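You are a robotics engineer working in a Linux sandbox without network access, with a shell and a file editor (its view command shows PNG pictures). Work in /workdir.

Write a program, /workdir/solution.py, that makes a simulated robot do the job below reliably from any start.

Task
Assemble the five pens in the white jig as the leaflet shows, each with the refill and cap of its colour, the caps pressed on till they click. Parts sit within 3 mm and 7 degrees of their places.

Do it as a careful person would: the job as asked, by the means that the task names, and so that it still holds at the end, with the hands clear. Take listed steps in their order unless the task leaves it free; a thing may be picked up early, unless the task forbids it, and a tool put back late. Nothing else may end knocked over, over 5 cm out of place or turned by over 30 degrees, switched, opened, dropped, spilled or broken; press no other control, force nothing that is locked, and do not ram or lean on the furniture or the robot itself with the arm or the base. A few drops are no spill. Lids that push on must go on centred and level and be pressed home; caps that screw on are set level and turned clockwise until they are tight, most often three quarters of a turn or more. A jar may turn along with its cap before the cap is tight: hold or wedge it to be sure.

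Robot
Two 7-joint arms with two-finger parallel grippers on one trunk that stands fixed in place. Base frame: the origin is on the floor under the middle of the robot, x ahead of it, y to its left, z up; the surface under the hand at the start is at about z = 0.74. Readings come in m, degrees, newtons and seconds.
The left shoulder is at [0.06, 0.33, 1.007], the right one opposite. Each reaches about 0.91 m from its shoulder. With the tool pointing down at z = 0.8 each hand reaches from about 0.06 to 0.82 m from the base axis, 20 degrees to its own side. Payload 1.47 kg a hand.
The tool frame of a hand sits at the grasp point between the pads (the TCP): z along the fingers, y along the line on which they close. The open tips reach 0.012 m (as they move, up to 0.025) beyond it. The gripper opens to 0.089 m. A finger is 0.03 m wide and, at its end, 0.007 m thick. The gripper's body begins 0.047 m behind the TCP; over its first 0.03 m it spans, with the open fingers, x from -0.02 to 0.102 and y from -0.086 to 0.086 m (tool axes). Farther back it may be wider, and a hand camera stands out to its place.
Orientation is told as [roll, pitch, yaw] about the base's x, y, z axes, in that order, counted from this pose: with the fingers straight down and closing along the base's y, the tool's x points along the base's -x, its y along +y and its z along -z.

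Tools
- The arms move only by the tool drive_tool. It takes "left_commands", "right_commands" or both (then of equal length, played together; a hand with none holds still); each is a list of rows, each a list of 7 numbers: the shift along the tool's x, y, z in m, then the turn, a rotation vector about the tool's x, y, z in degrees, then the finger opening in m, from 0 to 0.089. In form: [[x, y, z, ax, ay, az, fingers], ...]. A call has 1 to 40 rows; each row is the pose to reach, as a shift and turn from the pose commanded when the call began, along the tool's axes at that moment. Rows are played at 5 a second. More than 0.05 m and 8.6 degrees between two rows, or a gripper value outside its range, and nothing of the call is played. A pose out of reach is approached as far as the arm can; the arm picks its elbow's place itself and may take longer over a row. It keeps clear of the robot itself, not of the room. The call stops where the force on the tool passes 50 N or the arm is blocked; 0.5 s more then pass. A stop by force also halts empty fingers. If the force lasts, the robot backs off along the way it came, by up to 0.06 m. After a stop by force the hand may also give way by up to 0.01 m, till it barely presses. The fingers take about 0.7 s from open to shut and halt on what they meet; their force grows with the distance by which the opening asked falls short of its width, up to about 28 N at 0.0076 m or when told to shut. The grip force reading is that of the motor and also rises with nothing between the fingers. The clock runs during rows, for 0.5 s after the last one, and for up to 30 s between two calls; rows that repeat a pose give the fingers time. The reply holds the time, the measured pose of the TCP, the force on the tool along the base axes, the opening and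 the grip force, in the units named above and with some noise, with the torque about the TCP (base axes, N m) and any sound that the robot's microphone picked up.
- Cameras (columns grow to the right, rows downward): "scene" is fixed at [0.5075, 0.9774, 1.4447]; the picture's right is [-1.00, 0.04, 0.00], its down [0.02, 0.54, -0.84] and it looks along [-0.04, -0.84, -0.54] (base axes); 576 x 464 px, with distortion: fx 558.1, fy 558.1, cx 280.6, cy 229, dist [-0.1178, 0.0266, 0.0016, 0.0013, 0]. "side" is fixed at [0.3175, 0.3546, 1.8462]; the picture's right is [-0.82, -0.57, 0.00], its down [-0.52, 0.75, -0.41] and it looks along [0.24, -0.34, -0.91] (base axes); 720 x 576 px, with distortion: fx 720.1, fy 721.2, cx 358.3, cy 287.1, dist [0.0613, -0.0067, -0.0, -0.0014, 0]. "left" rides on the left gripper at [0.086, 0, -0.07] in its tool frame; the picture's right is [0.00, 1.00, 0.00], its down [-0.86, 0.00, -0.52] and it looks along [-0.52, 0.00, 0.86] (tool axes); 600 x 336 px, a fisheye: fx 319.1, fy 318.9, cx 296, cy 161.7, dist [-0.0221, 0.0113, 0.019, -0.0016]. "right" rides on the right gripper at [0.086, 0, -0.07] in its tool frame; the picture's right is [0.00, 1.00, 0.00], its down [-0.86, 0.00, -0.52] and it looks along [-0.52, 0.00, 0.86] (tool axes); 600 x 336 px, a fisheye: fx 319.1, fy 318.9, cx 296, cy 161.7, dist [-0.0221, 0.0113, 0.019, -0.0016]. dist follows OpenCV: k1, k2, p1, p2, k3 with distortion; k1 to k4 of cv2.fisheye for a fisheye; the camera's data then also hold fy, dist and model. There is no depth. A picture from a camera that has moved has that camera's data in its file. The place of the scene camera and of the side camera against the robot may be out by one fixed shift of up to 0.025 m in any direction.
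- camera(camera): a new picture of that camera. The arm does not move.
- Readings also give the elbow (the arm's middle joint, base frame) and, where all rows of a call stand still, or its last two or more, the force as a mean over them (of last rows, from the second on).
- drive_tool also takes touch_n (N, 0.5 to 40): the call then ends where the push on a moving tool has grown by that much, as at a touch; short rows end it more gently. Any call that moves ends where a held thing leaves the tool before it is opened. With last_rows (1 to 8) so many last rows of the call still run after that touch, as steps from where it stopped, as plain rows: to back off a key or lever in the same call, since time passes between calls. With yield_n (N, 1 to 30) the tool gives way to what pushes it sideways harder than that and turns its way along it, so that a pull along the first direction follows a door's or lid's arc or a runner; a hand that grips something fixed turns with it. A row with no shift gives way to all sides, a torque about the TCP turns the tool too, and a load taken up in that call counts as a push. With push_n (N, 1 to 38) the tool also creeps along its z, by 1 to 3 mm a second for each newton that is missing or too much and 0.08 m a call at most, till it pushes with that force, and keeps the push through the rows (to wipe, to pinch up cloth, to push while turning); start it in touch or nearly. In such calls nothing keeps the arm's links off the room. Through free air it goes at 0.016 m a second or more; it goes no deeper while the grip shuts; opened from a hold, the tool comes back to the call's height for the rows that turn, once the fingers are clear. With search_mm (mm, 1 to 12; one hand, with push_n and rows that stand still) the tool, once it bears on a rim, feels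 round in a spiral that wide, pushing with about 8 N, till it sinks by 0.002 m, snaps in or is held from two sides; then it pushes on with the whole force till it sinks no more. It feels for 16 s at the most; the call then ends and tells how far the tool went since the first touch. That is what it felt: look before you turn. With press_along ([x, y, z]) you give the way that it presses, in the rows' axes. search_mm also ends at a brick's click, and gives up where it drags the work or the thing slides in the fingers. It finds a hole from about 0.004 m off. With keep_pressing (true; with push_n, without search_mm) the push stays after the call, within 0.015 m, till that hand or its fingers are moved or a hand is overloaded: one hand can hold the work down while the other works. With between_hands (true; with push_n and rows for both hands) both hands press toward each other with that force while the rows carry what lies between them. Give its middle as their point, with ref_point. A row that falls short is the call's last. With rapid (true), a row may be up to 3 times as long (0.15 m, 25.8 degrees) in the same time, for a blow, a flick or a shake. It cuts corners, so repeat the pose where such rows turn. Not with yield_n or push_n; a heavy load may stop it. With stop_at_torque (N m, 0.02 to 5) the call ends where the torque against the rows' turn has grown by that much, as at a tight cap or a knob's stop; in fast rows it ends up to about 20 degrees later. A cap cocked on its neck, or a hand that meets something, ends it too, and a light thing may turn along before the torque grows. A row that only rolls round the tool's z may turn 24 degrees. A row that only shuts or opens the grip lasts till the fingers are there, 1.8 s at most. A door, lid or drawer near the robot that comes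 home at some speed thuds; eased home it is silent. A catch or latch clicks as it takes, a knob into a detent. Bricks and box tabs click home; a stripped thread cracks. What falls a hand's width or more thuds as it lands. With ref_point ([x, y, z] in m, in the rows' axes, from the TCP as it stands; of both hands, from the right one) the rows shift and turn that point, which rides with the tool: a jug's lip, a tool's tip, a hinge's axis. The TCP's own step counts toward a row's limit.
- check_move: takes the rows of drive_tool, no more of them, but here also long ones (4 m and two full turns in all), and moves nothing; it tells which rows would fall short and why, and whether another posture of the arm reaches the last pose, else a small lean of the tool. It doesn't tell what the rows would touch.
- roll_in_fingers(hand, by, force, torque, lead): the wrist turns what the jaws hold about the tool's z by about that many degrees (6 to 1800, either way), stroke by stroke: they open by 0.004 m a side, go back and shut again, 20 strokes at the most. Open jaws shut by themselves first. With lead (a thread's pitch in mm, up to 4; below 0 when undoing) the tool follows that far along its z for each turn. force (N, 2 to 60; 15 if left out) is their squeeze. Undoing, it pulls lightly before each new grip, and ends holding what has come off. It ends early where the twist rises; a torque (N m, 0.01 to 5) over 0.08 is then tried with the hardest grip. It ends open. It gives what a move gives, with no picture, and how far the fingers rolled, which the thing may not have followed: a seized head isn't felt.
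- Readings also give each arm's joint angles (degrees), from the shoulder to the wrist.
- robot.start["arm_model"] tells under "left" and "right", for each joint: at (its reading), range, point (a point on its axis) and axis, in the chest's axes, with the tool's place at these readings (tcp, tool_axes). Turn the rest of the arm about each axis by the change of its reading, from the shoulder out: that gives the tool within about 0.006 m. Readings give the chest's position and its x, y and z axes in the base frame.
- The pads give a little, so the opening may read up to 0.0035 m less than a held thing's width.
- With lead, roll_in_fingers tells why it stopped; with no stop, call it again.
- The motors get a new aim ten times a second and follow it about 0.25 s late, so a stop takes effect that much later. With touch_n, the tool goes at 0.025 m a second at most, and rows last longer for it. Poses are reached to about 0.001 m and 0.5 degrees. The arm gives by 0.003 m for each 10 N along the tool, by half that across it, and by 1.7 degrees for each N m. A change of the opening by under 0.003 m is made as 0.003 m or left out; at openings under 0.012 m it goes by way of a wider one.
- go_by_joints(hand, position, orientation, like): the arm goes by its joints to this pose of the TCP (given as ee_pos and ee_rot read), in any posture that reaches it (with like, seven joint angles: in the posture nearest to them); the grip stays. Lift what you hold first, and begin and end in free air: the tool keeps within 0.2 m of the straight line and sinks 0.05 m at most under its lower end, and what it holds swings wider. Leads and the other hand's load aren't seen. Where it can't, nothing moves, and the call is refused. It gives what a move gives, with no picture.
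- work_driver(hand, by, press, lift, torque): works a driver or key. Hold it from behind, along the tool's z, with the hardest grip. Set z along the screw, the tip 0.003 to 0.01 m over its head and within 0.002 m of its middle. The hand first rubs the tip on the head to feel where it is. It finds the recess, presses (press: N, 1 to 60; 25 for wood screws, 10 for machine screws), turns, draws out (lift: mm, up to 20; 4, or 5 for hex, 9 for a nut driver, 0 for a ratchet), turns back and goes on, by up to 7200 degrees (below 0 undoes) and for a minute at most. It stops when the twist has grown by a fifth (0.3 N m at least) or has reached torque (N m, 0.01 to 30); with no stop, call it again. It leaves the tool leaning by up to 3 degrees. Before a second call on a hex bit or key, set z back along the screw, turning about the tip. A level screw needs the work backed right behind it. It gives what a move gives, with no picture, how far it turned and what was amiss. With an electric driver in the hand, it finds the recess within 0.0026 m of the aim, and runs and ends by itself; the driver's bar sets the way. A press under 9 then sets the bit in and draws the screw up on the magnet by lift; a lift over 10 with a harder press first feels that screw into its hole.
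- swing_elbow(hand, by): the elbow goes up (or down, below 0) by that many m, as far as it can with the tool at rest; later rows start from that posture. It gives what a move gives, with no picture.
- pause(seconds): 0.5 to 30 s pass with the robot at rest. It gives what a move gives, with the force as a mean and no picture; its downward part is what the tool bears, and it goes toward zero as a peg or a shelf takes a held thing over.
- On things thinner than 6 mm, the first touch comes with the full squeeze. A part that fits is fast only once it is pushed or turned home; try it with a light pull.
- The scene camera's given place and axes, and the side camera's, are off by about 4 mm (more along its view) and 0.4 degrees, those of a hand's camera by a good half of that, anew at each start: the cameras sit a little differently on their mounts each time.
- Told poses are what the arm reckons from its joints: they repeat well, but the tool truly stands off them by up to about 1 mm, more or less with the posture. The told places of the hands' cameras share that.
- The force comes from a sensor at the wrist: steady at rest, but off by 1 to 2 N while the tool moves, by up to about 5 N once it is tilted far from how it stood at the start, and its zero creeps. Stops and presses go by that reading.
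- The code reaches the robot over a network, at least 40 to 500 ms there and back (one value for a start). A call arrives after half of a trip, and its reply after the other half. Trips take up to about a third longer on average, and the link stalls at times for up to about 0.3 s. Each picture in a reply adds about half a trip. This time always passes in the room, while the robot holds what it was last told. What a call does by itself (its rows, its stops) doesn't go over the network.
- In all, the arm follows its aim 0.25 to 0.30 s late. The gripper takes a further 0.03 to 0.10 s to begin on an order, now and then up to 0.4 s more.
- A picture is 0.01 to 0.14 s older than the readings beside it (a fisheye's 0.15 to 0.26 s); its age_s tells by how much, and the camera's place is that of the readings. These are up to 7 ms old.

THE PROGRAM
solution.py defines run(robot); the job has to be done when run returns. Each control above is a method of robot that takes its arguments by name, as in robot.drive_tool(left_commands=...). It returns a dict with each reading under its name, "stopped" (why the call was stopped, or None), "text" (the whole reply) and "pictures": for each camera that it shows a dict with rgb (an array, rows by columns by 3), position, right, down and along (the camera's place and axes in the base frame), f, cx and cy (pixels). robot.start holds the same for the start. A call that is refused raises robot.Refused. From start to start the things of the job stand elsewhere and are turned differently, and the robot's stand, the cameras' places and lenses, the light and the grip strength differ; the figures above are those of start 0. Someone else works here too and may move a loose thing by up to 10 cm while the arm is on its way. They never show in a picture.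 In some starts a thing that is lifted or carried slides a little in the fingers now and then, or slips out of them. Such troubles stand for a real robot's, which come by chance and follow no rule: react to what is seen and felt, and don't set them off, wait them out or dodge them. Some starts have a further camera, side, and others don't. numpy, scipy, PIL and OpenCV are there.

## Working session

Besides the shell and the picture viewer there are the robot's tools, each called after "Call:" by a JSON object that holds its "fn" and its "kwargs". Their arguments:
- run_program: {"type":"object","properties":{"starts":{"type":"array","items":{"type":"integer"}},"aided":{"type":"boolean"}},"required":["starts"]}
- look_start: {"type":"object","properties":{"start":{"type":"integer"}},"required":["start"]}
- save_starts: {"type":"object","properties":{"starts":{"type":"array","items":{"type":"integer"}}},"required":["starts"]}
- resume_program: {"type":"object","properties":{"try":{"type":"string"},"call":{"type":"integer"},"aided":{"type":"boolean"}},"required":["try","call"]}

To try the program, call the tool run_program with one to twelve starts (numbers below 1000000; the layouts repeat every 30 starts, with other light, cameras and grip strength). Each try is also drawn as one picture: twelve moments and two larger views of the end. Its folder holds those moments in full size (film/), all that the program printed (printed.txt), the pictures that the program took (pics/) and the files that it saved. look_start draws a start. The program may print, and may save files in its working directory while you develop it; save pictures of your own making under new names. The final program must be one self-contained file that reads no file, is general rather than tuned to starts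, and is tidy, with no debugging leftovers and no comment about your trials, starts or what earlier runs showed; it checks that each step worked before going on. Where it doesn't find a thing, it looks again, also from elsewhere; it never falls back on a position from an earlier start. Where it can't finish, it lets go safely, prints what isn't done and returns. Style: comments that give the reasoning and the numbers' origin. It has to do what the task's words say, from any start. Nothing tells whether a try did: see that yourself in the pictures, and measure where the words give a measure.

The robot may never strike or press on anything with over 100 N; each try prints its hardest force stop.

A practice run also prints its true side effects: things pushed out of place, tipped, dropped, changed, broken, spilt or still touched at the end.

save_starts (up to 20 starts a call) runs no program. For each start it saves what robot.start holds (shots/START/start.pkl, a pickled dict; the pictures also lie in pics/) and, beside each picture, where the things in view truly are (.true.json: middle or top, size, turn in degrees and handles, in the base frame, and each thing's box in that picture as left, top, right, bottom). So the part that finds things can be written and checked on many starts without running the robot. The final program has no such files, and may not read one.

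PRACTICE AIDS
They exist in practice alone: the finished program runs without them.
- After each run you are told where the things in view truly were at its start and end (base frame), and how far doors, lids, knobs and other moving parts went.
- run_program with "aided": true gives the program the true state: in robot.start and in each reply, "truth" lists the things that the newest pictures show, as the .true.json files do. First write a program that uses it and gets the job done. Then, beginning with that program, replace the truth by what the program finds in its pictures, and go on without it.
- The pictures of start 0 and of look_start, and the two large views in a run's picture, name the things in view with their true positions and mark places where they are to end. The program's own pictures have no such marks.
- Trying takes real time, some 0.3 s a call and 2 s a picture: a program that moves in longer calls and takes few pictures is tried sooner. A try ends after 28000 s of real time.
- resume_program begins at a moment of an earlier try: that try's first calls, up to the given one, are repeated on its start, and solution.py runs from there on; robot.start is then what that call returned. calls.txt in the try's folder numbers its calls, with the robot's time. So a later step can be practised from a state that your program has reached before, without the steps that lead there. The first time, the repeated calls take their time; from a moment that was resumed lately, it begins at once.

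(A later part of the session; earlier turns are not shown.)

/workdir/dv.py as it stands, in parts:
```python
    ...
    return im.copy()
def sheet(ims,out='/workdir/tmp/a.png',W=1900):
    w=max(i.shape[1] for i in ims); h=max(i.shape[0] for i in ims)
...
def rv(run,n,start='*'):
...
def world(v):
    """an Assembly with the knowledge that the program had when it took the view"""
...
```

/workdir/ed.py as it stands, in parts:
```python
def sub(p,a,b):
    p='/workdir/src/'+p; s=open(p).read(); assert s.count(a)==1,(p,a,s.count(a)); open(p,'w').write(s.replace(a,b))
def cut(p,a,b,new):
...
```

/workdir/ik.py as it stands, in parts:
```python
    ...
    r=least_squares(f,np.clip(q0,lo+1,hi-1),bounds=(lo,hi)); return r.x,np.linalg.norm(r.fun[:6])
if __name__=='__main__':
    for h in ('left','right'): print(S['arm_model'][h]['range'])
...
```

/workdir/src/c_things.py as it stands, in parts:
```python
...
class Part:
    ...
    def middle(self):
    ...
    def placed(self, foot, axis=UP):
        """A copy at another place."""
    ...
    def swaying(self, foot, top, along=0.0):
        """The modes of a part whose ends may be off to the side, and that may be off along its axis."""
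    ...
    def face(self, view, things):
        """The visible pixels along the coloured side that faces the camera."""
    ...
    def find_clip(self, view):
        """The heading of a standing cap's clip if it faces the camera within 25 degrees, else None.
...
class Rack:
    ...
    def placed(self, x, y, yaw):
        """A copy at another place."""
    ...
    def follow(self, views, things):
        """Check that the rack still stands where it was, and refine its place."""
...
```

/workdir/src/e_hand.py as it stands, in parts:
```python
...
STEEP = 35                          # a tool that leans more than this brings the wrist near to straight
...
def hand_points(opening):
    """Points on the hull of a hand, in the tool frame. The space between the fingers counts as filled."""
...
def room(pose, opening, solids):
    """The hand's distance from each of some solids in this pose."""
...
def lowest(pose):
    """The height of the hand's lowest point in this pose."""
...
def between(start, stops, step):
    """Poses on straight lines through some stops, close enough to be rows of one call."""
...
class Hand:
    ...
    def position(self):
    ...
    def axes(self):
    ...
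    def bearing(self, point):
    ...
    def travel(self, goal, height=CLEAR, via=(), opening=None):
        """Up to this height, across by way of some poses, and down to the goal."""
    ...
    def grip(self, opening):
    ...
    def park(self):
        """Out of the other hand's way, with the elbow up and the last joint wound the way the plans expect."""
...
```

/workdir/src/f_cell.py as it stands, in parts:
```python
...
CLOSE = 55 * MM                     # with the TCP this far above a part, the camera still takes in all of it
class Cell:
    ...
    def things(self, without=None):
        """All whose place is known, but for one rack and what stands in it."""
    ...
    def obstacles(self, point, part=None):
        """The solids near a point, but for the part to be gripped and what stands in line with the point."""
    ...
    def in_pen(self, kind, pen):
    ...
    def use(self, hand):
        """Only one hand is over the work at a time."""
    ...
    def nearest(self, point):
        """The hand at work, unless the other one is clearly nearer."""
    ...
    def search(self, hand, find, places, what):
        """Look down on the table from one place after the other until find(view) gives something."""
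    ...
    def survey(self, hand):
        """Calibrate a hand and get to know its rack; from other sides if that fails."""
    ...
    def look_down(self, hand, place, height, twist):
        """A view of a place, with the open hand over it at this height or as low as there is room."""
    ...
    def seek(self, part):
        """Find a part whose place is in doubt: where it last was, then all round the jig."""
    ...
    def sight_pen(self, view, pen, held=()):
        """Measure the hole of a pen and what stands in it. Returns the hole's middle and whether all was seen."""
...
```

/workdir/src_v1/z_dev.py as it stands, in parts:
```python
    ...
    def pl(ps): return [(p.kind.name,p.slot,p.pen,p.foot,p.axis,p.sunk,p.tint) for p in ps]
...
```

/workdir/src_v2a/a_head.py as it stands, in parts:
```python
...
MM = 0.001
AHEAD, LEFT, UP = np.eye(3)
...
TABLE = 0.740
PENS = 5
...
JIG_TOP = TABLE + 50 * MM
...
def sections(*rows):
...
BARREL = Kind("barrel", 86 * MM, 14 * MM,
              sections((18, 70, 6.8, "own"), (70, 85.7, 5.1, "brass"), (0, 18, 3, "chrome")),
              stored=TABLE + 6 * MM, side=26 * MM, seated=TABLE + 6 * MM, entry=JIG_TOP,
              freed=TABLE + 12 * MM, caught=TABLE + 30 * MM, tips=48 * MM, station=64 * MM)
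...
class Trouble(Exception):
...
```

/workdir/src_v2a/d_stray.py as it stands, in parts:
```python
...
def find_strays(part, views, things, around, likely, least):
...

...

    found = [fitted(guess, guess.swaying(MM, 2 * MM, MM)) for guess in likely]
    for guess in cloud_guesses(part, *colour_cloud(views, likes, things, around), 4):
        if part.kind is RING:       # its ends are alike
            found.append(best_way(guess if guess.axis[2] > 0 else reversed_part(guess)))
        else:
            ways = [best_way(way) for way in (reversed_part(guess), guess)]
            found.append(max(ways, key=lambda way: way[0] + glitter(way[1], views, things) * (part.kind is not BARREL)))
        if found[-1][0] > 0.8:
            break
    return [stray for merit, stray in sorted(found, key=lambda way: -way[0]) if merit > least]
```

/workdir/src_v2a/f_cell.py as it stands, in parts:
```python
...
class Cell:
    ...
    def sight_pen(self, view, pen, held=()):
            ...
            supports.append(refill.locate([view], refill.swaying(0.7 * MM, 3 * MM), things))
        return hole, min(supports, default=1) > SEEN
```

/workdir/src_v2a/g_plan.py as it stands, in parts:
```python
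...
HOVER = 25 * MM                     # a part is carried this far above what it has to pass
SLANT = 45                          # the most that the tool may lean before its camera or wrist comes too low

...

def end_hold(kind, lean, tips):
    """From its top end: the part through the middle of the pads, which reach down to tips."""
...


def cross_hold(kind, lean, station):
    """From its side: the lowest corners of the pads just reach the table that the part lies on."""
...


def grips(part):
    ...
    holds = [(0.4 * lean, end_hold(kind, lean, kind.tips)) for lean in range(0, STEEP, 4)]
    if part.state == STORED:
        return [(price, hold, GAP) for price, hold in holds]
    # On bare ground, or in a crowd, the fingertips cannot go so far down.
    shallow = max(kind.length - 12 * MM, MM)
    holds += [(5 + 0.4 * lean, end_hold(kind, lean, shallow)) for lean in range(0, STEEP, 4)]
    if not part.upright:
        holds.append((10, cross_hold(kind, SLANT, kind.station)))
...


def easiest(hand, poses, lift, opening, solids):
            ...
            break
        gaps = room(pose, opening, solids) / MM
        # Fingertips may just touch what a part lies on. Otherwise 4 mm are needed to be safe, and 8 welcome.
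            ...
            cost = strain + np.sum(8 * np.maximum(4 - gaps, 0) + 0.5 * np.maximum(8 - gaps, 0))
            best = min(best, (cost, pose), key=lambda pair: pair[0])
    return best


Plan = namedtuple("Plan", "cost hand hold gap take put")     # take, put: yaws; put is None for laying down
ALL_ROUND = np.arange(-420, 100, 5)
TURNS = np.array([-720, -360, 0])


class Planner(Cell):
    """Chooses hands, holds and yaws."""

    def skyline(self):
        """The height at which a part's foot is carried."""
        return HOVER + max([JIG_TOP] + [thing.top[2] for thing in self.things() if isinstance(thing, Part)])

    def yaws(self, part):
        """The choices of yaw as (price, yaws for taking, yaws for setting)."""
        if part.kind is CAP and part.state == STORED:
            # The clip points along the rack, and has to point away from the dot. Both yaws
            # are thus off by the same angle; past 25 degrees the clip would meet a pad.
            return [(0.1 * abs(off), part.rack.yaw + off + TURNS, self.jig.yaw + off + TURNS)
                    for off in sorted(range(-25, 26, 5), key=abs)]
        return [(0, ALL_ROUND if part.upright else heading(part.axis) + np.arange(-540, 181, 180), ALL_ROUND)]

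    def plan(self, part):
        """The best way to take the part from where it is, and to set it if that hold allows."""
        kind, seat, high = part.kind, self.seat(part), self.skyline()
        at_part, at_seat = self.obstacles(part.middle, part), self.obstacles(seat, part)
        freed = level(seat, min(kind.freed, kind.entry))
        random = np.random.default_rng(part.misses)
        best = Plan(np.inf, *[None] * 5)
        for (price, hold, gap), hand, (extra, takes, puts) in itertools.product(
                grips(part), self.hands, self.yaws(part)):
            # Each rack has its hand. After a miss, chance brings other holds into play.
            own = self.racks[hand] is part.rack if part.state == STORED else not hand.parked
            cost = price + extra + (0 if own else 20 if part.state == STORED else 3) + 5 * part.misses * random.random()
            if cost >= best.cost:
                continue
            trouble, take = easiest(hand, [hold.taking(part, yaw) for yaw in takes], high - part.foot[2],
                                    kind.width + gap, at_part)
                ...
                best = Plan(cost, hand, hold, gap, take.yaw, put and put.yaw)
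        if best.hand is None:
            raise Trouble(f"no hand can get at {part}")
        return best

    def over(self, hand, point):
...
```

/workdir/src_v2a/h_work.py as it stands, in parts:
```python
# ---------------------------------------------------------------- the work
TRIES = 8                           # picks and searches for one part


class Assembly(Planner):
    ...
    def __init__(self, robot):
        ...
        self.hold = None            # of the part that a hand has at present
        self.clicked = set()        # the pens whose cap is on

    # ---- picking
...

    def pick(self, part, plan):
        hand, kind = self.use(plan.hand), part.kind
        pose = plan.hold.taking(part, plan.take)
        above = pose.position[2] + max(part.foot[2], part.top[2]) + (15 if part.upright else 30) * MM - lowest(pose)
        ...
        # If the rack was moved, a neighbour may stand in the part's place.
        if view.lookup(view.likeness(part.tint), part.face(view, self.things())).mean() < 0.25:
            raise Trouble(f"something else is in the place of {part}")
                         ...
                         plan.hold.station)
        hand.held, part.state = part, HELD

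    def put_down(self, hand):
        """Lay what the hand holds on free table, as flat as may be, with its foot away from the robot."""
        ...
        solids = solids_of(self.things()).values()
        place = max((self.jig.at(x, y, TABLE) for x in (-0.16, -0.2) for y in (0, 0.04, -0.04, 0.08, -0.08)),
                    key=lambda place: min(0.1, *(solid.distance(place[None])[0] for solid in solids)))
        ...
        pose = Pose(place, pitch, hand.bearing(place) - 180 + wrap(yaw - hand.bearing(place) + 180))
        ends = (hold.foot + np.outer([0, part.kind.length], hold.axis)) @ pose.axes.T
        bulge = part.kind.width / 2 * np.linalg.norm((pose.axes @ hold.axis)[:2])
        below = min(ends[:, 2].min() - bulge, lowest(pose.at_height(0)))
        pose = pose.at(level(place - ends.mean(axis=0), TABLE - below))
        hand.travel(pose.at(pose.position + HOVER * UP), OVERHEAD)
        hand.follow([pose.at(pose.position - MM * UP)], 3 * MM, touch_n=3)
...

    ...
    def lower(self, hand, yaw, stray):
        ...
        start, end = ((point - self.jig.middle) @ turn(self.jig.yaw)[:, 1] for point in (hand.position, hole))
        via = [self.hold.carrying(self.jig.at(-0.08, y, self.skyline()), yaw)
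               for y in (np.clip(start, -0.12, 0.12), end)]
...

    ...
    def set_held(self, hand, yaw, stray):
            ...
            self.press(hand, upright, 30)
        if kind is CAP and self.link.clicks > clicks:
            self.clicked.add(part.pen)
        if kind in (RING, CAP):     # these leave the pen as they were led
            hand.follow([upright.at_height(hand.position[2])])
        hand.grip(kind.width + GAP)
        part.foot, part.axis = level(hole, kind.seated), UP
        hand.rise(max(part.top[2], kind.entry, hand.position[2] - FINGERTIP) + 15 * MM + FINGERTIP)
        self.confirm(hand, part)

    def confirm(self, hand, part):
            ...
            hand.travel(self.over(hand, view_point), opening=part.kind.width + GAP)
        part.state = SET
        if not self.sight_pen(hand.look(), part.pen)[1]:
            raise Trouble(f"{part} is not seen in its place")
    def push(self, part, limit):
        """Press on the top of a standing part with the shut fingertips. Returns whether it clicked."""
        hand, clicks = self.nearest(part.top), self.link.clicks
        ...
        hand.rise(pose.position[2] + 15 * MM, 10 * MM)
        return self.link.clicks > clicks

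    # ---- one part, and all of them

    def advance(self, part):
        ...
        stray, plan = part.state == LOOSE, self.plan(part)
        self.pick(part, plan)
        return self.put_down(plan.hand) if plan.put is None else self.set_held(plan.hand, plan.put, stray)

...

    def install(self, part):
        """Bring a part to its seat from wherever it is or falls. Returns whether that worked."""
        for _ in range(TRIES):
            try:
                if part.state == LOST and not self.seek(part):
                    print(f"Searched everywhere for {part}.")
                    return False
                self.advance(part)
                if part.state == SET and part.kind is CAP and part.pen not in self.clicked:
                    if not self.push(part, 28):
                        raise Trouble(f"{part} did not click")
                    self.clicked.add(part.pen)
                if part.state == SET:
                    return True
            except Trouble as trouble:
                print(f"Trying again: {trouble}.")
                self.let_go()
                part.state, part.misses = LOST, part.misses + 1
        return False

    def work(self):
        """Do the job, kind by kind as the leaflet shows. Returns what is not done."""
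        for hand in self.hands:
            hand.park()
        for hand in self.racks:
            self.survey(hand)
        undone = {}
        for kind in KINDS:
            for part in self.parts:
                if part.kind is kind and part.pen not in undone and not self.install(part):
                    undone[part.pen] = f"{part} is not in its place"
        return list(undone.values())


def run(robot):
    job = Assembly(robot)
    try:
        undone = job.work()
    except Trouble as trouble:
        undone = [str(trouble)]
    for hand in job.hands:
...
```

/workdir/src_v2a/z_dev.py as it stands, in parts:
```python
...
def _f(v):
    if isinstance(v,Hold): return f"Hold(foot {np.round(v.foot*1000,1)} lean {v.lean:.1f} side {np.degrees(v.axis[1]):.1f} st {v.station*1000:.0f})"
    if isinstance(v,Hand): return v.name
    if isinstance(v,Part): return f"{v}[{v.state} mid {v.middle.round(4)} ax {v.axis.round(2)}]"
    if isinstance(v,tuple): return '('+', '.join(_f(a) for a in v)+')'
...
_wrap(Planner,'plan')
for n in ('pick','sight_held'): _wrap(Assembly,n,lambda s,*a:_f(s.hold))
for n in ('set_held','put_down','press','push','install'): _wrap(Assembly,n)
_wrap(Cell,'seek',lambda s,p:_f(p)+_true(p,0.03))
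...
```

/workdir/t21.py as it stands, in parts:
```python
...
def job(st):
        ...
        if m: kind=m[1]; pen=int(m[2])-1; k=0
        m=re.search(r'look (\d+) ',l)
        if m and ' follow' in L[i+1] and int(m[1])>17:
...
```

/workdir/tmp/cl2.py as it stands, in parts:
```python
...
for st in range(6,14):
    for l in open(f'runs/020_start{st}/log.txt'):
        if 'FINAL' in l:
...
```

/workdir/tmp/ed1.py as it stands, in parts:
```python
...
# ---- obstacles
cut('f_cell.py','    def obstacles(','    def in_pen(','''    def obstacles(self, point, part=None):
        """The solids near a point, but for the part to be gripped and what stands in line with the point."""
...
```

```bash
cd /workdir && cat > tmp/ed2.py <<'E'
import sys; sys.path.insert(0,'/workdir')
from ed import *
sub('f_cell.py','XX','''        return hole, min(supports, default=1) > SEEN

    def sight_clip(self, cap):
        """Measure a cap on its pen from the side of its clip. Returns the hole's middle."""
        hand, side = self.nearest(cap.top), cap.clip
        for _ in range(12):
            twist = (side - 180 - hand.bearing(cap.top)) % 360 - 360       # the camera stands opposite to the yaw
            view = self.look_down(hand, cap.middle, cap.top[2] + CLOSE, twist)
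            hole, seen = self.sight_pen(view, cap.pen)
            clip = cap.find_clip(view) if seen else None
            if clip is not None and abs(wrap(clip - side)) < 12:
                cap.clip = clip
                return hole
            side = side + 40 if clip is None else clip
        raise Trouble(f"the clip of {cap} is not seen")


''')
# ---- plan
cut('g_plan.py','def end_hold(','def cross_hold(','''def end_hold(kind, lean, tips, aside=0.0):
    """From its top end: the part so far aside of the middle of the pads, which reach down to tips."""
    axis = tool_axes(0, -lean, 0).T @ UP
    station = (max(tips, 0) + min(kind.length, tips + 2 * PAD)) / 2
    # The corner of the pad on the camera's side is the hand's lowest point.
    depth = (station - tips + np.array([PAD - aside, 0, FINGERTIP]) @ axis) / axis[2]
    return Hold(np.array([aside, 0, depth]) - station * axis, axis, station)


''')
sub('g_plan.py','''    if part.state == STORED:
        return [(price, hold, GAP) for price, hold in holds]
    # On bare ground, or in a crowd, the fingertips cannot go so far down.
    shallow = max(kind.length - 12 * MM, MM)
    holds += [(5 + 0.4 * lean, end_hold(kind, lean, shallow)) for lean in range(0, STEEP, 4)]
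''','''    if part.state != LOOSE:
        return [(price, hold, GAP) for price, hold in holds]
    # On bare ground, or in a crowd, the fingertips cannot go so far down. Beside
    # a wall, or in a leaning tool, only a corner of the pads gets at the part.
    shallow, corner = max(kind.length - 12 * MM, MM), PAD - 6 * MM
    holds += [(5, end_hold(kind, 0, shallow)), (8, end_hold(kind, 0, shallow, -corner))]
    holds += [(8 + 0.4 * lean, end_hold(kind, lean, shallow, corner)) for lean in range(0, STEEP, 4)]
''')
cut('g_plan.py','        gaps = room(pose, opening, solids) / MM','            best = min(best','''        # Fingertips may just touch what a part lies on. Otherwise 4 mm of room are safe, and 8 welcome.
        gaps = room(pose.at(pose.position + 3 * MM * UP), opening, solids) / MM
        if gaps.min() > 1.5 and lowest(pose) > TABLE - 2 * MM and abs(pose.pitch) < SLANT + 5:
            cost = strain + np.sum(8 * np.maximum(4 - gaps, 0) + 0.5 * np.maximum(8 - gaps, 0))
''')
sub('g_plan.py','''        return [(0, ALL_ROUND if''','''        if part.state == SET:       # a cap that is turned with its pen, by a quarter turn at the most
            stroke = np.clip(wrap(self.jig.yaw - part.clip), -90, 90)
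            return [(20 * max(abs(np.sin(np.radians(yaw - part.clip))) - 0.4, 0), [yaw], [yaw + stroke])
                    for yaw in ALL_ROUND]
        return [(0, ALL_ROUND if''')
sub('g_plan.py','''        if best.hand is None:
            raise Trouble(f"no hand can get at {part}")
        return best
''','''        return best

    def raking(self, part):
        """How to draw a fallen part toward free table under the shut fingertips: (hand, first pose, last pose)."""
        solids, kind = self.obstacles(part.middle, part), part.kind
        line = part.at(np.linspace(0, kind.length, 12))
        side, open_table = across(part.axis)[0], self.jig.at(OPEN_TABLE, 0, TABLE)

        def gaps(shift):
            return np.min([solid.distance(line + shift) for solid in solids], axis=0)

        def worth(shift):
            """50 mm from all else a part is free."""
            return (np.minimum(gaps(shift), 50 * MM).mean() - 0.03 * np.linalg.norm(shift)
                    - 0.1 * np.linalg.norm(part.middle + shift - open_table))

        shifts, tight = [], min(gaps(0 * UP).min(), kind.width / 2) - MM
        for way in range(0, 360, 10):
            steps = np.outer(np.arange(4, 121, 4) * MM, turn(way)[:, 0])
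            shifts += itertools.takewhile(lambda shift: gaps(shift).min() > tight, steps)
        shifts = sorted((shift for shift in shifts if worth(shift) > worth(0 * UP) + MM), key=worth, reverse=True)

        # The fingertips lie across the part's coloured section, and reach 3 mm past its crest at least.
        starts, edge = [], PAD - 3 * MM
        for hand, station, aside in itertools.product(self.hands, np.linspace(*kind.sections[0][:2], 7)[1:-1],
                                                      np.linspace(-edge, edge, 5)):
            crest = part.at(kind.length if part.upright else station) + (part.bulge + FINGERTIP) * UP
            for yaw in heading(side) + np.arange(-540, 181, 180):
                cost, pose = easiest(hand, [Pose(crest + aside * side, 0, yaw)], HOVER, 0, solids)
                if pose:
                    starts.append((cost + hand.parked + abs(station - kind.length / 2) / MM / 10, hand, aside, pose))
        for shift, (_, hand, aside, pose) in itertools.product(shifts, sorted(starts, key=lambda start: start[0])):
            roll = shift @ side     # what rolls goes half as far as the fingertips, and falls back under them
            if abs(aside + roll) <= edge:
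                path = between(pose, [pose.at(pose.position + shift + roll * side)], 10 * MM)
                if all(easiest(hand, [stop], HOVER, 0, solids)[1] for stop in path[::-1]):
                    return hand, pose, path[-1]
        return None
''')
sub('g_plan.py','''SLANT = 45 ''','''OPEN_TABLE = -0.16                  # from the jig's holes, about halfway to the table's edge
SLANT = 45 ''')
# ---- work
sub('h_work.py','''TRIES = 8                           # picks and searches for one part
''','''TRIES = 16                          # picks and searches for one part
''')
sub('h_work.py','''        self.clicked = set()        # the pens whose cap is on
''','')
sub('h_work.py','''    def pick(self, part, plan):
        hand, kind = self.use(plan.hand), part.kind
''','''    def grasp(self, part, plan):
        """Shut the fingers on a part as planned."""
        if plan.hand is None:
            raise Trouble(f"no hand can get at {part}")
        hand, kind = self.use(plan.hand), part.kind
''')
sub('h_work.py','''        if view.lookup(view.likeness(part.tint), part.face(view, self.things())).mean() < 0.25:''',
'''        if np.sum(view.lookup(view.likeness(part.tint), part.face(view, self.things())) - 0.25) < 0:''')
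sub('h_work.py','''        hand.held, part.state = part, HELD

''','''
    def rake(self, part, hand, first, last):
        """Press lightly on a part and draw it along."""
        self.use(hand).travel(first.at(first.position + HOVER * UP), opening=0)
        hand.follow([first.at(first.position - 4 * MM * UP)], 2 * MM, touch_n=3)
        if hand.position[2] > first.position[2] + 5 * MM:
            raise Trouble(f"the fingers met something above {part}")
        height = hand.position[2] - 2.5 * MM    # the arm gives, so this makes about 3 N
        hand.follow([first.at_height(height), last.at_height(height)], 5 * MM, touch_n=10)
        part.foot, part.state = hand.position, LOST

''')
sub('h_work.py','for x in (-0.16, -0.2) for y in','for x in (OPEN_TABLE, -0.2) for y in')
sub('h_work.py','''        ends = (hold.foot + np.outer([0, part.kind.length], hold.axis)) @ pose.axes.T
        bulge = part.kind.width / 2 * np.linalg.norm((pose.axes @ hold.axis)[:2])
        below = min(ends[:, 2].min() - bulge, lowest(pose.at_height(0)))
        pose = pose.at(level(place - ends.mean(axis=0), TABLE - below))
''','''        laid = part.placed(pose.axes @ hold.foot, pose.axes @ hold.axis)        # counted from the TCP
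        below = min(min(laid.foot[2], laid.top[2]) - laid.bulge, lowest(pose.at_height(0)))
        pose = pose.at(level(place - laid.middle, TABLE - below))
''')
sub('h_work.py','self.jig.at(-0.08, y, self.skyline())','self.jig.at(-0.1, y, self.skyline())')
sub('h_work.py','''        if kind is CAP and self.link.clicks > clicks:
            self.clicked.add(part.pen)
''','')
sub('h_work.py','''        part.foot, part.axis = level(hole, kind.seated), UP
''','''        part.foot, part.axis, part.state = level(hole, kind.seated), UP, LOST
''')
sub('h_work.py','''        part.state = SET
        if not''','''        part.state, part.clip = SET, self.jig.yaw
        if not''')
sub('h_work.py','''        """Press on the top of a standing part with the shut fingertips. Returns whether it clicked."""''','''        """Press on the top of a standing part with the shut fingertips."""''')
sub('h_work.py','''        return self.link.clicks > clicks

''','''
    def twist(self, cap, hole):
        """Take a finished pen by its cap, stand it upright and turn its clip the right way."""
        plan = self.plan(cap)
        self.grasp(cap, plan)
        foot, hand = level(hole, cap.foot[2]), plan.hand
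        try:
            hand.follow([self.hold.carrying(foot, yaw) for yaw in np.linspace(plan.take, plan.put, 5)], touch_n=20)
        finally:
            hand.grip(CAP.width + GAP)
        cap.foot, cap.axis, cap.clip = foot, UP, cap.clip + hand.yaw - plan.take

''')
sub('h_work.py','''        self.pick(part, plan)
        return self.put_down''','''        if stray and plan.cost > 60:            # more than laying it down anew, plus a pad within 2 mm of something
            stroke = self.raking(part)
            if stroke:
                return self.rake(part, *stroke)
        self.grasp(part, plan)
        plan.hand.held, part.state = part, HELD
        return self.put_down''')
cut('h_work.py','    def install(','def run(','''    def install(self, part):
        """Bring a part to its seat from wherever it is or falls. Returns whether that worked."""
        clicks = self.link.clicks
        for _ in range(TRIES):
            try:
                if part.state == LOST and not self.seek(part):
                    print(f"Searched everywhere for {part}.")
                    return False
                self.advance(part)
                if part.state == SET and part.kind is CAP and self.link.clicks == clicks:
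                    self.push(part, 28)
                    if self.link.clicks == clicks:
                        raise Trouble(f"{part} did not click")
                if part.state == SET:
                    return True
            except Trouble as trouble:
                print(f"Trying again: {trouble}.")
                self.let_go()
                part.state, part.misses = LOST, part.misses + 1
        return False

    def true_up(self, cap):
        """A pen can lean and spin in its hole. Bring it within half the allowed 7 degrees, and 2 of the 3 mm."""
        for _ in range(TRIES):
            try:
                hole = self.sight_clip(cap)
                if abs(wrap(cap.clip - self.jig.yaw)) < 3.5 and np.linalg.norm((cap.middle - hole)[:2]) < 2 * MM:
                    return True
                self.twist(cap, hole)
            except Trouble as trouble:
                print(f"Trying again: {trouble}.")
                cap.misses += 1
        return False

    def work(self):
        """Do the job, kind by kind as the leaflet shows. Returns what is not done."""
        for hand in self.hands:
            hand.park()
        for hand in self.racks:
            self.survey(hand)
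        undone = {}
        for kind in KINDS:
            for part in self.parts:
                if part.kind is kind and part.pen not in undone and not self.install(part):
                    undone[part.pen] = f"{part} is not in its place"
        for pen in range(PENS):
            if pen not in undone and not self.true_up(self.in_pen(CAP, pen)):
                undone[pen] = f"pen {pen + 1} does not stand true"
        return list(undone.values())


''')
sub('d_stray.py','''    found = [fitted(guess, guess.swaying(MM, 2 * MM, MM)) for guess in likely]
''','''    known = solids_of(thing for thing in things if isinstance(thing, Part) and thing.kind is not REFILL).values()
    found = [fitted(guess, guess.swaying(MM, 2 * MM, MM)) for guess in likely]
''')
cut('d_stray.py','''        if part.kind is RING:       # its ends are alike''','''    return [stray for merit''','''        if part.kind is RING:       # its ends are alike
            merit, stray = best_way(guess if guess.axis[2] > 0 else reversed_part(guess))
        else:
            ways = [best_way(way) for way in (reversed_part(guess), guess)]
            merit, stray = max(ways, key=lambda way: way[0] + glitter(way[1], views, things) * (part.kind is not BARREL))
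        if all(solid.distance(stray.middle[None]) > 0 for solid in known):      # else the fit has slid onto another part
            found.append((merit, stray))
            if merit > 0.8:
                break
''')
sub('z_dev.py',"for n in ('pick','sight_held')","_wrap(Planner,'raking')\n_wrap(Cell,'sight_clip',lambda s,p:'CLIP %.1f off %s'%(wrap(p.clip-s.jig.yaw),np.round((p.middle-s.jig.hole(p.pen))[:2]*1000,1))+_true(p))\nfor n in ('grasp','sight_held')")
sub('z_dev.py',"'push','install')","'push','install','twist','true_up','rake')")
sub('z_dev.py',"    if isinstance(v,Hand): return v.name","    if isinstance(v,Hand): return v.name\n    if isinstance(v,Pose): return f'Pose({v.position.round(4)} p{v.pitch:.0f} y{v.yaw:.0f})'")
E
python3 tmp/ed2.py && ./build.sh && cat > tmp/rk.py <<'E'
import sys; sys.path.insert(0,'/workdir')
from dv import *
import re
print(len(hand_points(0.024)))
def cases(run):
    for d in sorted(glob.glob('/workdir/runs/%03d_start*'%run)):
        st=d.split('start')[1]; n=0; seen=[]
        for l in open(d+'/log.txt'):
            m=re.search(r'look (\d+)',l)
            if m: n=int(m[1])
            m=re.search(r'seek the (\w+) of pen (\d) -> True .*\[loose mid \[(.*?)\] ax \[(.*?)\]',l)
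            if m:
                mid=np.array(m[3].split(),float)
                if any(np.linalg.norm(mid-x)<0.01 for x in seen): continue
                seen.append(mid); c=world(rv(run,n,st)); p=[p for p in c.parts if p.kind.name==m[1] and p.pen==int(m[2])-1][0]
                p.axis=unit(np.array(m[4].split(),float)); p.foot=mid-p.axis*p.kind.length/2; p.state=LOOSE; p.misses=1
                yield st,n,c,p
if __name__=='__main__':
  for st,n,c,p in cases(20):
    t=time.time(); pl=c.plan(p); s='%s:%d %s %s ax%s cost %.0f'%(st,n,p.kind.name,np.round((p.middle-level(c.jig.middle,TABLE))*1000).astype(int),p.axis.round(1),pl.cost)
    if pl.hand: s+=' %s lean %.0f take %.0f put %s'%(pl.hand.name[0],pl.hold.lean,pl.take,pl.put)
    s+=' (%.0fs)'%(time.time()-t); t=time.time()
    if pl.cost>60:
        r=c.raking(p); s+=' RAKE '+(str((r[0].name[0],np.round((r[1].position-p.middle)*1000).astype(int),round(r[1].yaw),np.round((r[2].position-r[1].position)*1000).astype(int))) if r else 'none')+' (%.0fs)'%(time.time()-t)
    print(s.replace('array',''),flush=True)
E
nproc; timeout 570 python3 tmp/rk.py
```

```text
1847 solution.py
2
1852
10:40 barrel [-26 130   7] ax[-0.9 -0.5 -0. ] cost inf (1s) RAKE ('l', ([20, -3, 32]), -243, ([-90,   7,   0])) (1s)
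10:118 ring [-54  39   4] ax[0. 0. 1.] cost inf (17s) RAKE none (1s)
10:196 cap [ -14 -203   44] ax[ 0. -0.  1.] cost 5 l lean 4 take -65 put -55 (0s)
11:30 barrel [97 38 42] ax[-0.5  0.  -0.9] cost 38 l lean 120 take -181 put None (0s)
11:39 barrel [ -84 -133    7] ax[-1.  -0.3  0. ] cost 33 r lean -90 take 18 put None (0s)
11:48 barrel [-160   -3    7] ax[-1.  0.  0.] cost 13 l lean 45 take -180 put -45 (0s)
11:69 barrel [  9 211  45] ax[-0.8 -0.6  0. ] cost inf (1s) RAKE ('l', ([ -8, -20,  32]), -56, ([-109,  -53,    0])) (0s)
11:104 refill [ -81 -106    4] ax[-0. -1. -0.] cost 36 l lean 60 take -92 put None (1s)
11:189 ring [-76  10   4] ax[ 0. -0.  1.] cost 10 r lean -0 take 10 put 35 (3s)
11:211 cap [-58 -17   7] ax[-0. -1.  0.] cost inf (2s) RAKE ('r', ([ -6, -14,  32]), -2, ([-12,  -5,   0])) (2s)
12:40 barrel [-86  93   7] ax[1.  0.1 0. ] cost 34 r lean 90 take 9 put None (0s)
12:49 barrel [-204   76    7] ax[-1.   0.1  0. ] cost 16 l lean 45 take -183 put -60 (0s)
12:116 refill [-162   39    3] ax[-1. -0. -0.] cost 17 l lean 45 take -180 put -85 (0s)
12:137 ring [ -67 -161   18] ax[0. 0. 1.] cost 21 r lean -0 take -305 put -75 (11s)
12:175 ring [   8 -227   28] ax[-0.  0.  1.] cost 7 r lean -0 take -65 put -45 (1s)
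12:257 cap [-125 -154   44] ax[ 0. -0.  1.] cost 5 r lean -0 take -10 put 5 (0s)
13:37 barrel [ -90 -145    7] ax[-0.1 -1.   0. ] cost 33 r lean 90 take -99 put None (0s)
13:122 refill [27 15  3] ax[-0.  1.  0.] cost inf (1s) RAKE none (1s)
13:178 refill [110 146   3] ax[ 1. -0.  0.] cost inf (0s) RAKE none (0s)
13:204 refill [160  37   3] ax[-1.   0.2  0. ] cost 40 l lean 60 take -194 put None (0s)
6:32 barrel [-66 104   7] ax[-0.9 -0.3  0. ] cost 14 l lean 45 take -160 put -115 (0s)
6:69 refill [ -88 -106    4] ax[-0.1 -1.  -0. ] cost 17 r lean 45 take -99 put 5 (0s)
6:86 ring [-78  94   4] ax[-0.  0.  1.] cost 9 l lean -0 take -50 put -45 (3s)
6:116 cap [-115  -47    7] ax[-0.9  0.4 -0. ] cost 19 r lean 45 take -206 put 10 (1s)
6:170 cap [-288   62    7] ax[ 1.  -0.2  0. ] cost 20 r lean 45 take -10 put 5 (0s)
6:186 cap [-160   -2    7] ax[-1. -0.  0.] cost 20 l lean 45 take -178 put -355 (1s)
6:234 cap [-145  139    7] ax[ 0.7 -0.7 -0. ] cost 33 l lean 75 take -46 put None (0s)
7:36 barrel [-67  79   7] ax[-0.1 -1.   0. ] cost inf (1s) RAKE ('r', ([ 0, -1, 32]), -9, ([-32, -55,   0])) (1s)
7:102 refill [-149   64    3] ax[-0.2 -1.  -0. ] cost 15 l lean 45 take -103 put -60 (0s)
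7:151 cap [  71 -140    7] ax[-1.   0.1 -0. ] cost inf (1s) RAKE ('r', ([ 3,  0, 32]), -96, ([-26,  16,   0])) (1s)
7:160 cap [-160   -1    7] ax[-1. -0. -0.] cost 19 r lean 45 take -179 put -5 (1s)
7:233 cap [   7 -213   21] ax[-1.   0.3 -0. ] cost inf (1s) RAKE ('r', ([22,  0, 32]), -107, ([-70,  30,   0])) (1s)
8:32 barrel [-47 -92   7] ax[ 0.3 -1.  -0. ] cost inf (1s) RAKE none (1s)
8:136 ring [ -66 -115    4] ax[0. 0. 1.] cost 10 r lean -0 take -125 put -50 (4s)
8:145 ring [  40 -236   29] ax[-0.  0.  1.] cost 7 r lean -0 take -60 put -50 (1s)
8:174 cap [ -2  78 116] ax[-0. -0.  1.] cost 5 r lean -0 take 5 put 15 (0s)
8:255 cap [-228   -5    7] ax[ 0.9 -0.5 -0. ] cost 16 r lean 45 take -29 put -5 (0s)
9:44 barrel [ 13 156   7] ax[-1.   0.2  0. ] cost inf (1s) RAKE ('l', ([15, -9, 32]), -102, ([  3, -13,   0])) (0s)
9:110 refill [ -64 -154    4] ax[ 0.2 -1.  -0. ] cost 25 r lean 45 take -77 put 10 (0s)
9:119 refill [  19 -333   14] ax[-0.1  1.   0.3] cost 34 r lean -90 take -86 put None (1s)
9:128 refill [-159    0    4] ax[-1. -0.  0.] cost 19 r lean 45 take -180 put 10 (0s)
9:145 ring [-64  46   4] ax[-0.  0.  1.] cost 14 r lean -0 take 5 put -20 (5s)
9:155 ring [-21 157   9] ax[ 0.2  1.  -0. ] cost 71 l lean 75 take -281 put None (1s) RAKE none (1s)
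```

```bash
cd /workdir && cat > tmp/jg.py <<'E'
import sys; sys.path.insert(0,'/workdir')
from dv import *
ims=[]
for st,n in ((8,4),(11,2)):
    v=rv(20,n,st); w=rv(20,9,st); v.place(rv(20,8,st).d['mount']); j=w.d['jig']
    pts,col,seen=v.plan(JIG_TOP,(j[0],j[1]),0.115,0.00025); im=(255*(np.clip(col,0,255)/255)**0.8).astype(np.uint8)[::-1,::-1,::-1].copy()
    for x in (-47,-42,20,23): cv2.line(im,(0,int((115-x)*4)),(60,int((115-x)*4)),(0,255,0),1); cv2.line(im,(400,int((115-x)*4)),(460,int((115-x)*4)),(0,255,0),1)
    for y in (-102.5,-100,100,102.5): cv2.line(im,(int((115-y)*4),420),(int((115-y)*4),470),(0,255,0),1)
    ims.append(im[250:750])
sheet(ims,W=1900)
ims=[]
for run,st in [(19,s) for s in range(6)]+[(20,s) for s in range(6,14)]:
    v=rv(run,5,st); v.place(rv(run,8,st).d['mount']); v.gain=rv(run,8,st).gain; jig=Jig(*rv(run,9,st).d['jig'])
    pts,col,seen=v.plan(TABLE,jig.at(0.14,0),0.11,0.002)
    seen=v.sees(pts.reshape(-1,3),[jig]).reshape(seen.shape)
    grey=col.mean(axis=2); ink=(cv2.morphologyEx(grey,cv2.MORPH_BLACKHAT,np.ones((5,5)))>0.1*grey)&(cv2.erode(seen.astype(np.uint8),np.ones((5,5)))>0)
    im=np.clip(col*1.3,0,255).astype(np.uint8)[...,::-1]*seen[...,None]; im=im.astype(np.uint8); im2=im.copy(); im2[ink]=(0,0,255)
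    im=cv2.resize(np.hstack([im[::-1,::-1],im2[::-1,::-1]]),None,fx=2,fy=2,interpolation=cv2.INTER_NEAREST); cv2.putText(im,str(st),(5,20),0,0.7,(0,255,255),2); ims.append(im)
    print(st,ink.sum(axis=1)[:110].tolist().__repr__().replace(' ','')[:230])
sheet(ims,'/workdir/tmp/b.png')
a,b=cv2.imread('/workdir/tmp/a.png'),cv2.imread('/workdir/tmp/b.png'); W=max(a.shape[1],b.shape[1])
cv2.imwrite('/workdir/tmp/a.png',np.vstack([np.pad(x,((0,0),(0,W-x.shape[1]),(0,0))) for x in (a,b)]))
E
python3 tmp/jg.py
```

```text
0 [0,0,0,0,0,0,0,0,0,0,0,0,85,0,0,0,0,0,0,0,0,0,0,0,0,0,0,0,0,0,0,0,0,0,0,0,0,0,0,0,0,0,0,0,0,0,0,0,0,0,0,0,0,0,0,0,0,0,0,2,17,24,30,2,0,0,3,9,6,2,2,2,2,2,2,4,6,5,3,2,2,3,3,2,2,2,5,10,11,12,12,12,13,15,17,18,23,23,22,23,24,22,19,20,
1 [0,0,0,0,0,0,0,0,0,0,0,0,70,48,0,0,0,0,0,0,0,0,0,0,0,0,0,0,0,0,0,0,0,0,0,0,0,0,0,0,0,0,0,0,0,0,0,0,0,0,0,0,0,0,0,0,0,0,0,0,0,0,0,0,0,0,0,0,0,0,0,0,0,0,0,0,0,0,0,0,0,0,0,0,0,0,0,0,0,0,0,0,0,0,1,0,0,0,0,0,0,0,1,1,1,1,1,1,2,19]
2 [0,0,0,0,0,0,0,0,0,0,0,0,80,48,0,0,0,0,0,0,0,0,0,0,0,0,0,0,0,0,0,0,0,0,0,0,0,0,0,0,0,0,0,0,0,0,0,0,0,0,0,0,0,0,0,0,0,0,0,0,0,0,0,0,0,0,0,0,0,0,0,0,0,0,0,0,0,0,0,0,0,0,0,0,0,0,0,0,0,0,0,1,0,0,0,0,0,0,0,0,0,2,0,2,2,2,1,1,2,16]
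3 [0,0,0,0,0,0,0,0,0,0,0,0,9,6,0,0,0,0,0,0,0,0,0,0,0,0,0,0,0,0,0,0,0,0,0,0,0,0,0,0,0,0,0,0,0,0,0,0,0,0,0,0,0,0,0,0,0,0,0,0,5,0,1,0,0,0,0,2,6,5,2,3,2,3,4,4,3,3,4,6,6,3,1,1,2,4,4,3,4,7,10,10,13,18,20,18,21,21,20,22,21,21,24,22,22,24,2
4 [0,0,0,0,0,0,0,0,0,0,0,0,59,69,43,0,0,0,0,0,0,0,0,0,0,0,0,0,0,0,0,0,0,0,0,0,0,0,0,0,0,0,0,0,0,0,0,3,18,26,12,1,0,0,0,14,11,2,3,3,3,2,1,1,0,2,6,4,4,5,8,6,3,3,3,3,3,2,2,1,0,9,19,17,22,26,29,28,21,13,14,18,21,29,40,42,37,40,33,33,27,
5 [0,0,0,0,0,0,0,0,0,0,0,0,77,66,9,0,0,0,0,0,0,0,0,0,0,0,0,0,0,0,0,0,0,0,0,0,0,0,0,0,0,0,0,0,0,0,0,0,0,0,0,0,0,0,0,0,0,0,0,0,0,0,0,0,0,0,0,0,0,0,0,0,0,0,0,0,0,0,0,0,0,0,0,0,0,0,2,2,0,1,0,0,0,1,2,4,4,1,1,1,2,2,2,2,2,2,2,5,15,24]
6 [0,0,0,0,0,0,0,0,0,0,0,0,92,68,11,0,0,0,0,0,0,0,0,0,0,0,0,0,0,0,0,0,0,0,0,0,0,0,0,0,0,0,0,0,0,0,0,0,0,0,0,0,0,0,0,0,0,0,0,0,0,0,0,0,0,0,0,0,0,0,0,0,0,0,0,0,0,0,0,0,0,0,0,0,0,0,0,0,1,3,0,1,2,2,1,1,2,4,2,1,1,1,1,2,2,2,1,1,11,20]
7 [0,0,0,0,0,0,0,0,0,0,0,0,0,4,0,0,0,0,0,0,0,0,0,0,0,0,0,0,0,0,0,0,0,0,0,0,0,0,0,0,0,0,0,0,0,0,0,0,0,0,0,0,0,5,10,0,0,0,0,0,0,1,2,3,3,4,3,3,5,6,6,7,7,7,8,10,9,4,3,3,3,4,4,4,4,5,7,6,6,12,15,19,13,13,9,14,15,14,18,20,24,24,22,26,27,25
8 [0,0,0,0,0,0,0,0,0,0,0,0,54,35,0,0,0,0,0,0,0,0,0,0,0,0,0,0,0,0,0,0,0,0,0,0,0,0,0,0,0,0,0,0,0,0,0,0,0,0,0,0,0,0,0,0,0,0,0,0,0,0,0,0,0,0,0,0,0,0,0,0,0,0,0,0,0,0,0,0,0,0,0,6,2,0,0,0,0,0,15,2,1,1,2,2,1,1,1,1,2,2,3,2,5,5,5,4,12,11]
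9 [0,0,0,0,0,0,0,0,0,0,0,0,8,0,0,0,0,0,0,0,0,0,0,0,0,0,0,0,0,0,0,0,0,0,0,0,0,0,0,0,0,0,0,0,0,0,0,0,0,0,0,0,0,0,0,0,0,0,0,0,0,0,0,0,0,0,0,0,0,0,0,0,0,0,0,0,0,0,0,0,0,0,0,0,0,0,0,0,0,0,0,0,0,0,0,0,0,1,0,1,0,0,0,0,0,0,0,0,0,0]
10 [0,0,0,0,0,0,0,0,0,0,0,0,85,66,6,0,0,0,0,0,0,0,0,0,0,0,0,0,0,0,0,0,0,0,0,0,0,0,0,0,0,0,0,0,0,0,0,0,0,0,0,0,0,0,0,0,0,0,0,0,0,0,0,0,0,0,0,0,0,0,0,0,0,0,0,0,0,0,0,0,0,0,0,0,0,0,0,0,0,0,0,0,0,0,0,0,0,0,0,0,0,0,1,1,0,0,2,3,0,0]
11 [0,0,0,0,0,0,0,0,0,0,0,0,5,0,0,0,0,0,0,0,0,0,0,0,0,0,0,18,63,51,0,0,0,3,36,18,2,3,5,5,6,6,5,3,5,4,6,5,5,7,8,11,12,13,13,16,18,14,17,19,22,23,23,18,17,21,20,23,23,26,28,31,28,27,27,27,31,33,36,34,31,32,31,33,32,30,31,30,27,28,28,26
12 [0,0,0,0,0,0,0,0,0,0,0,0,75,90,54,1,0,0,0,0,0,0,0,0,0,0,0,0,0,0,0,0,0,0,0,0,0,0,0,0,0,0,0,0,0,0,0,0,0,0,0,0,0,0,0,0,0,0,0,0,0,0,0,0,0,0,0,0,0,0,0,0,0,0,0,0,0,0,0,0,0,0,0,0,0,0,0,0,0,0,0,0,0,0,0,0,0,1,0,0,1,5,2,2,2,2,1,1,18,33]
13 [0,0,0,0,0,0,0,0,0,0,0,0,102,87,12,0,0,0,0,0,0,0,0,0,0,0,0,0,0,0,0,0,0,0,0,0,0,0,0,0,0,0,0,0,0,0,0,0,0,0,0,0,0,0,0,0,0,0,0,0,0,0,0,0,0,0,0,0,0,0,0,0,0,0,0,0,0,0,0,0,0,0,0,0,0,0,0,0,1,0,0,0,1,1,1,1,2,3,3,3,2,1,1,2,2,2,2,4,18,22]
```

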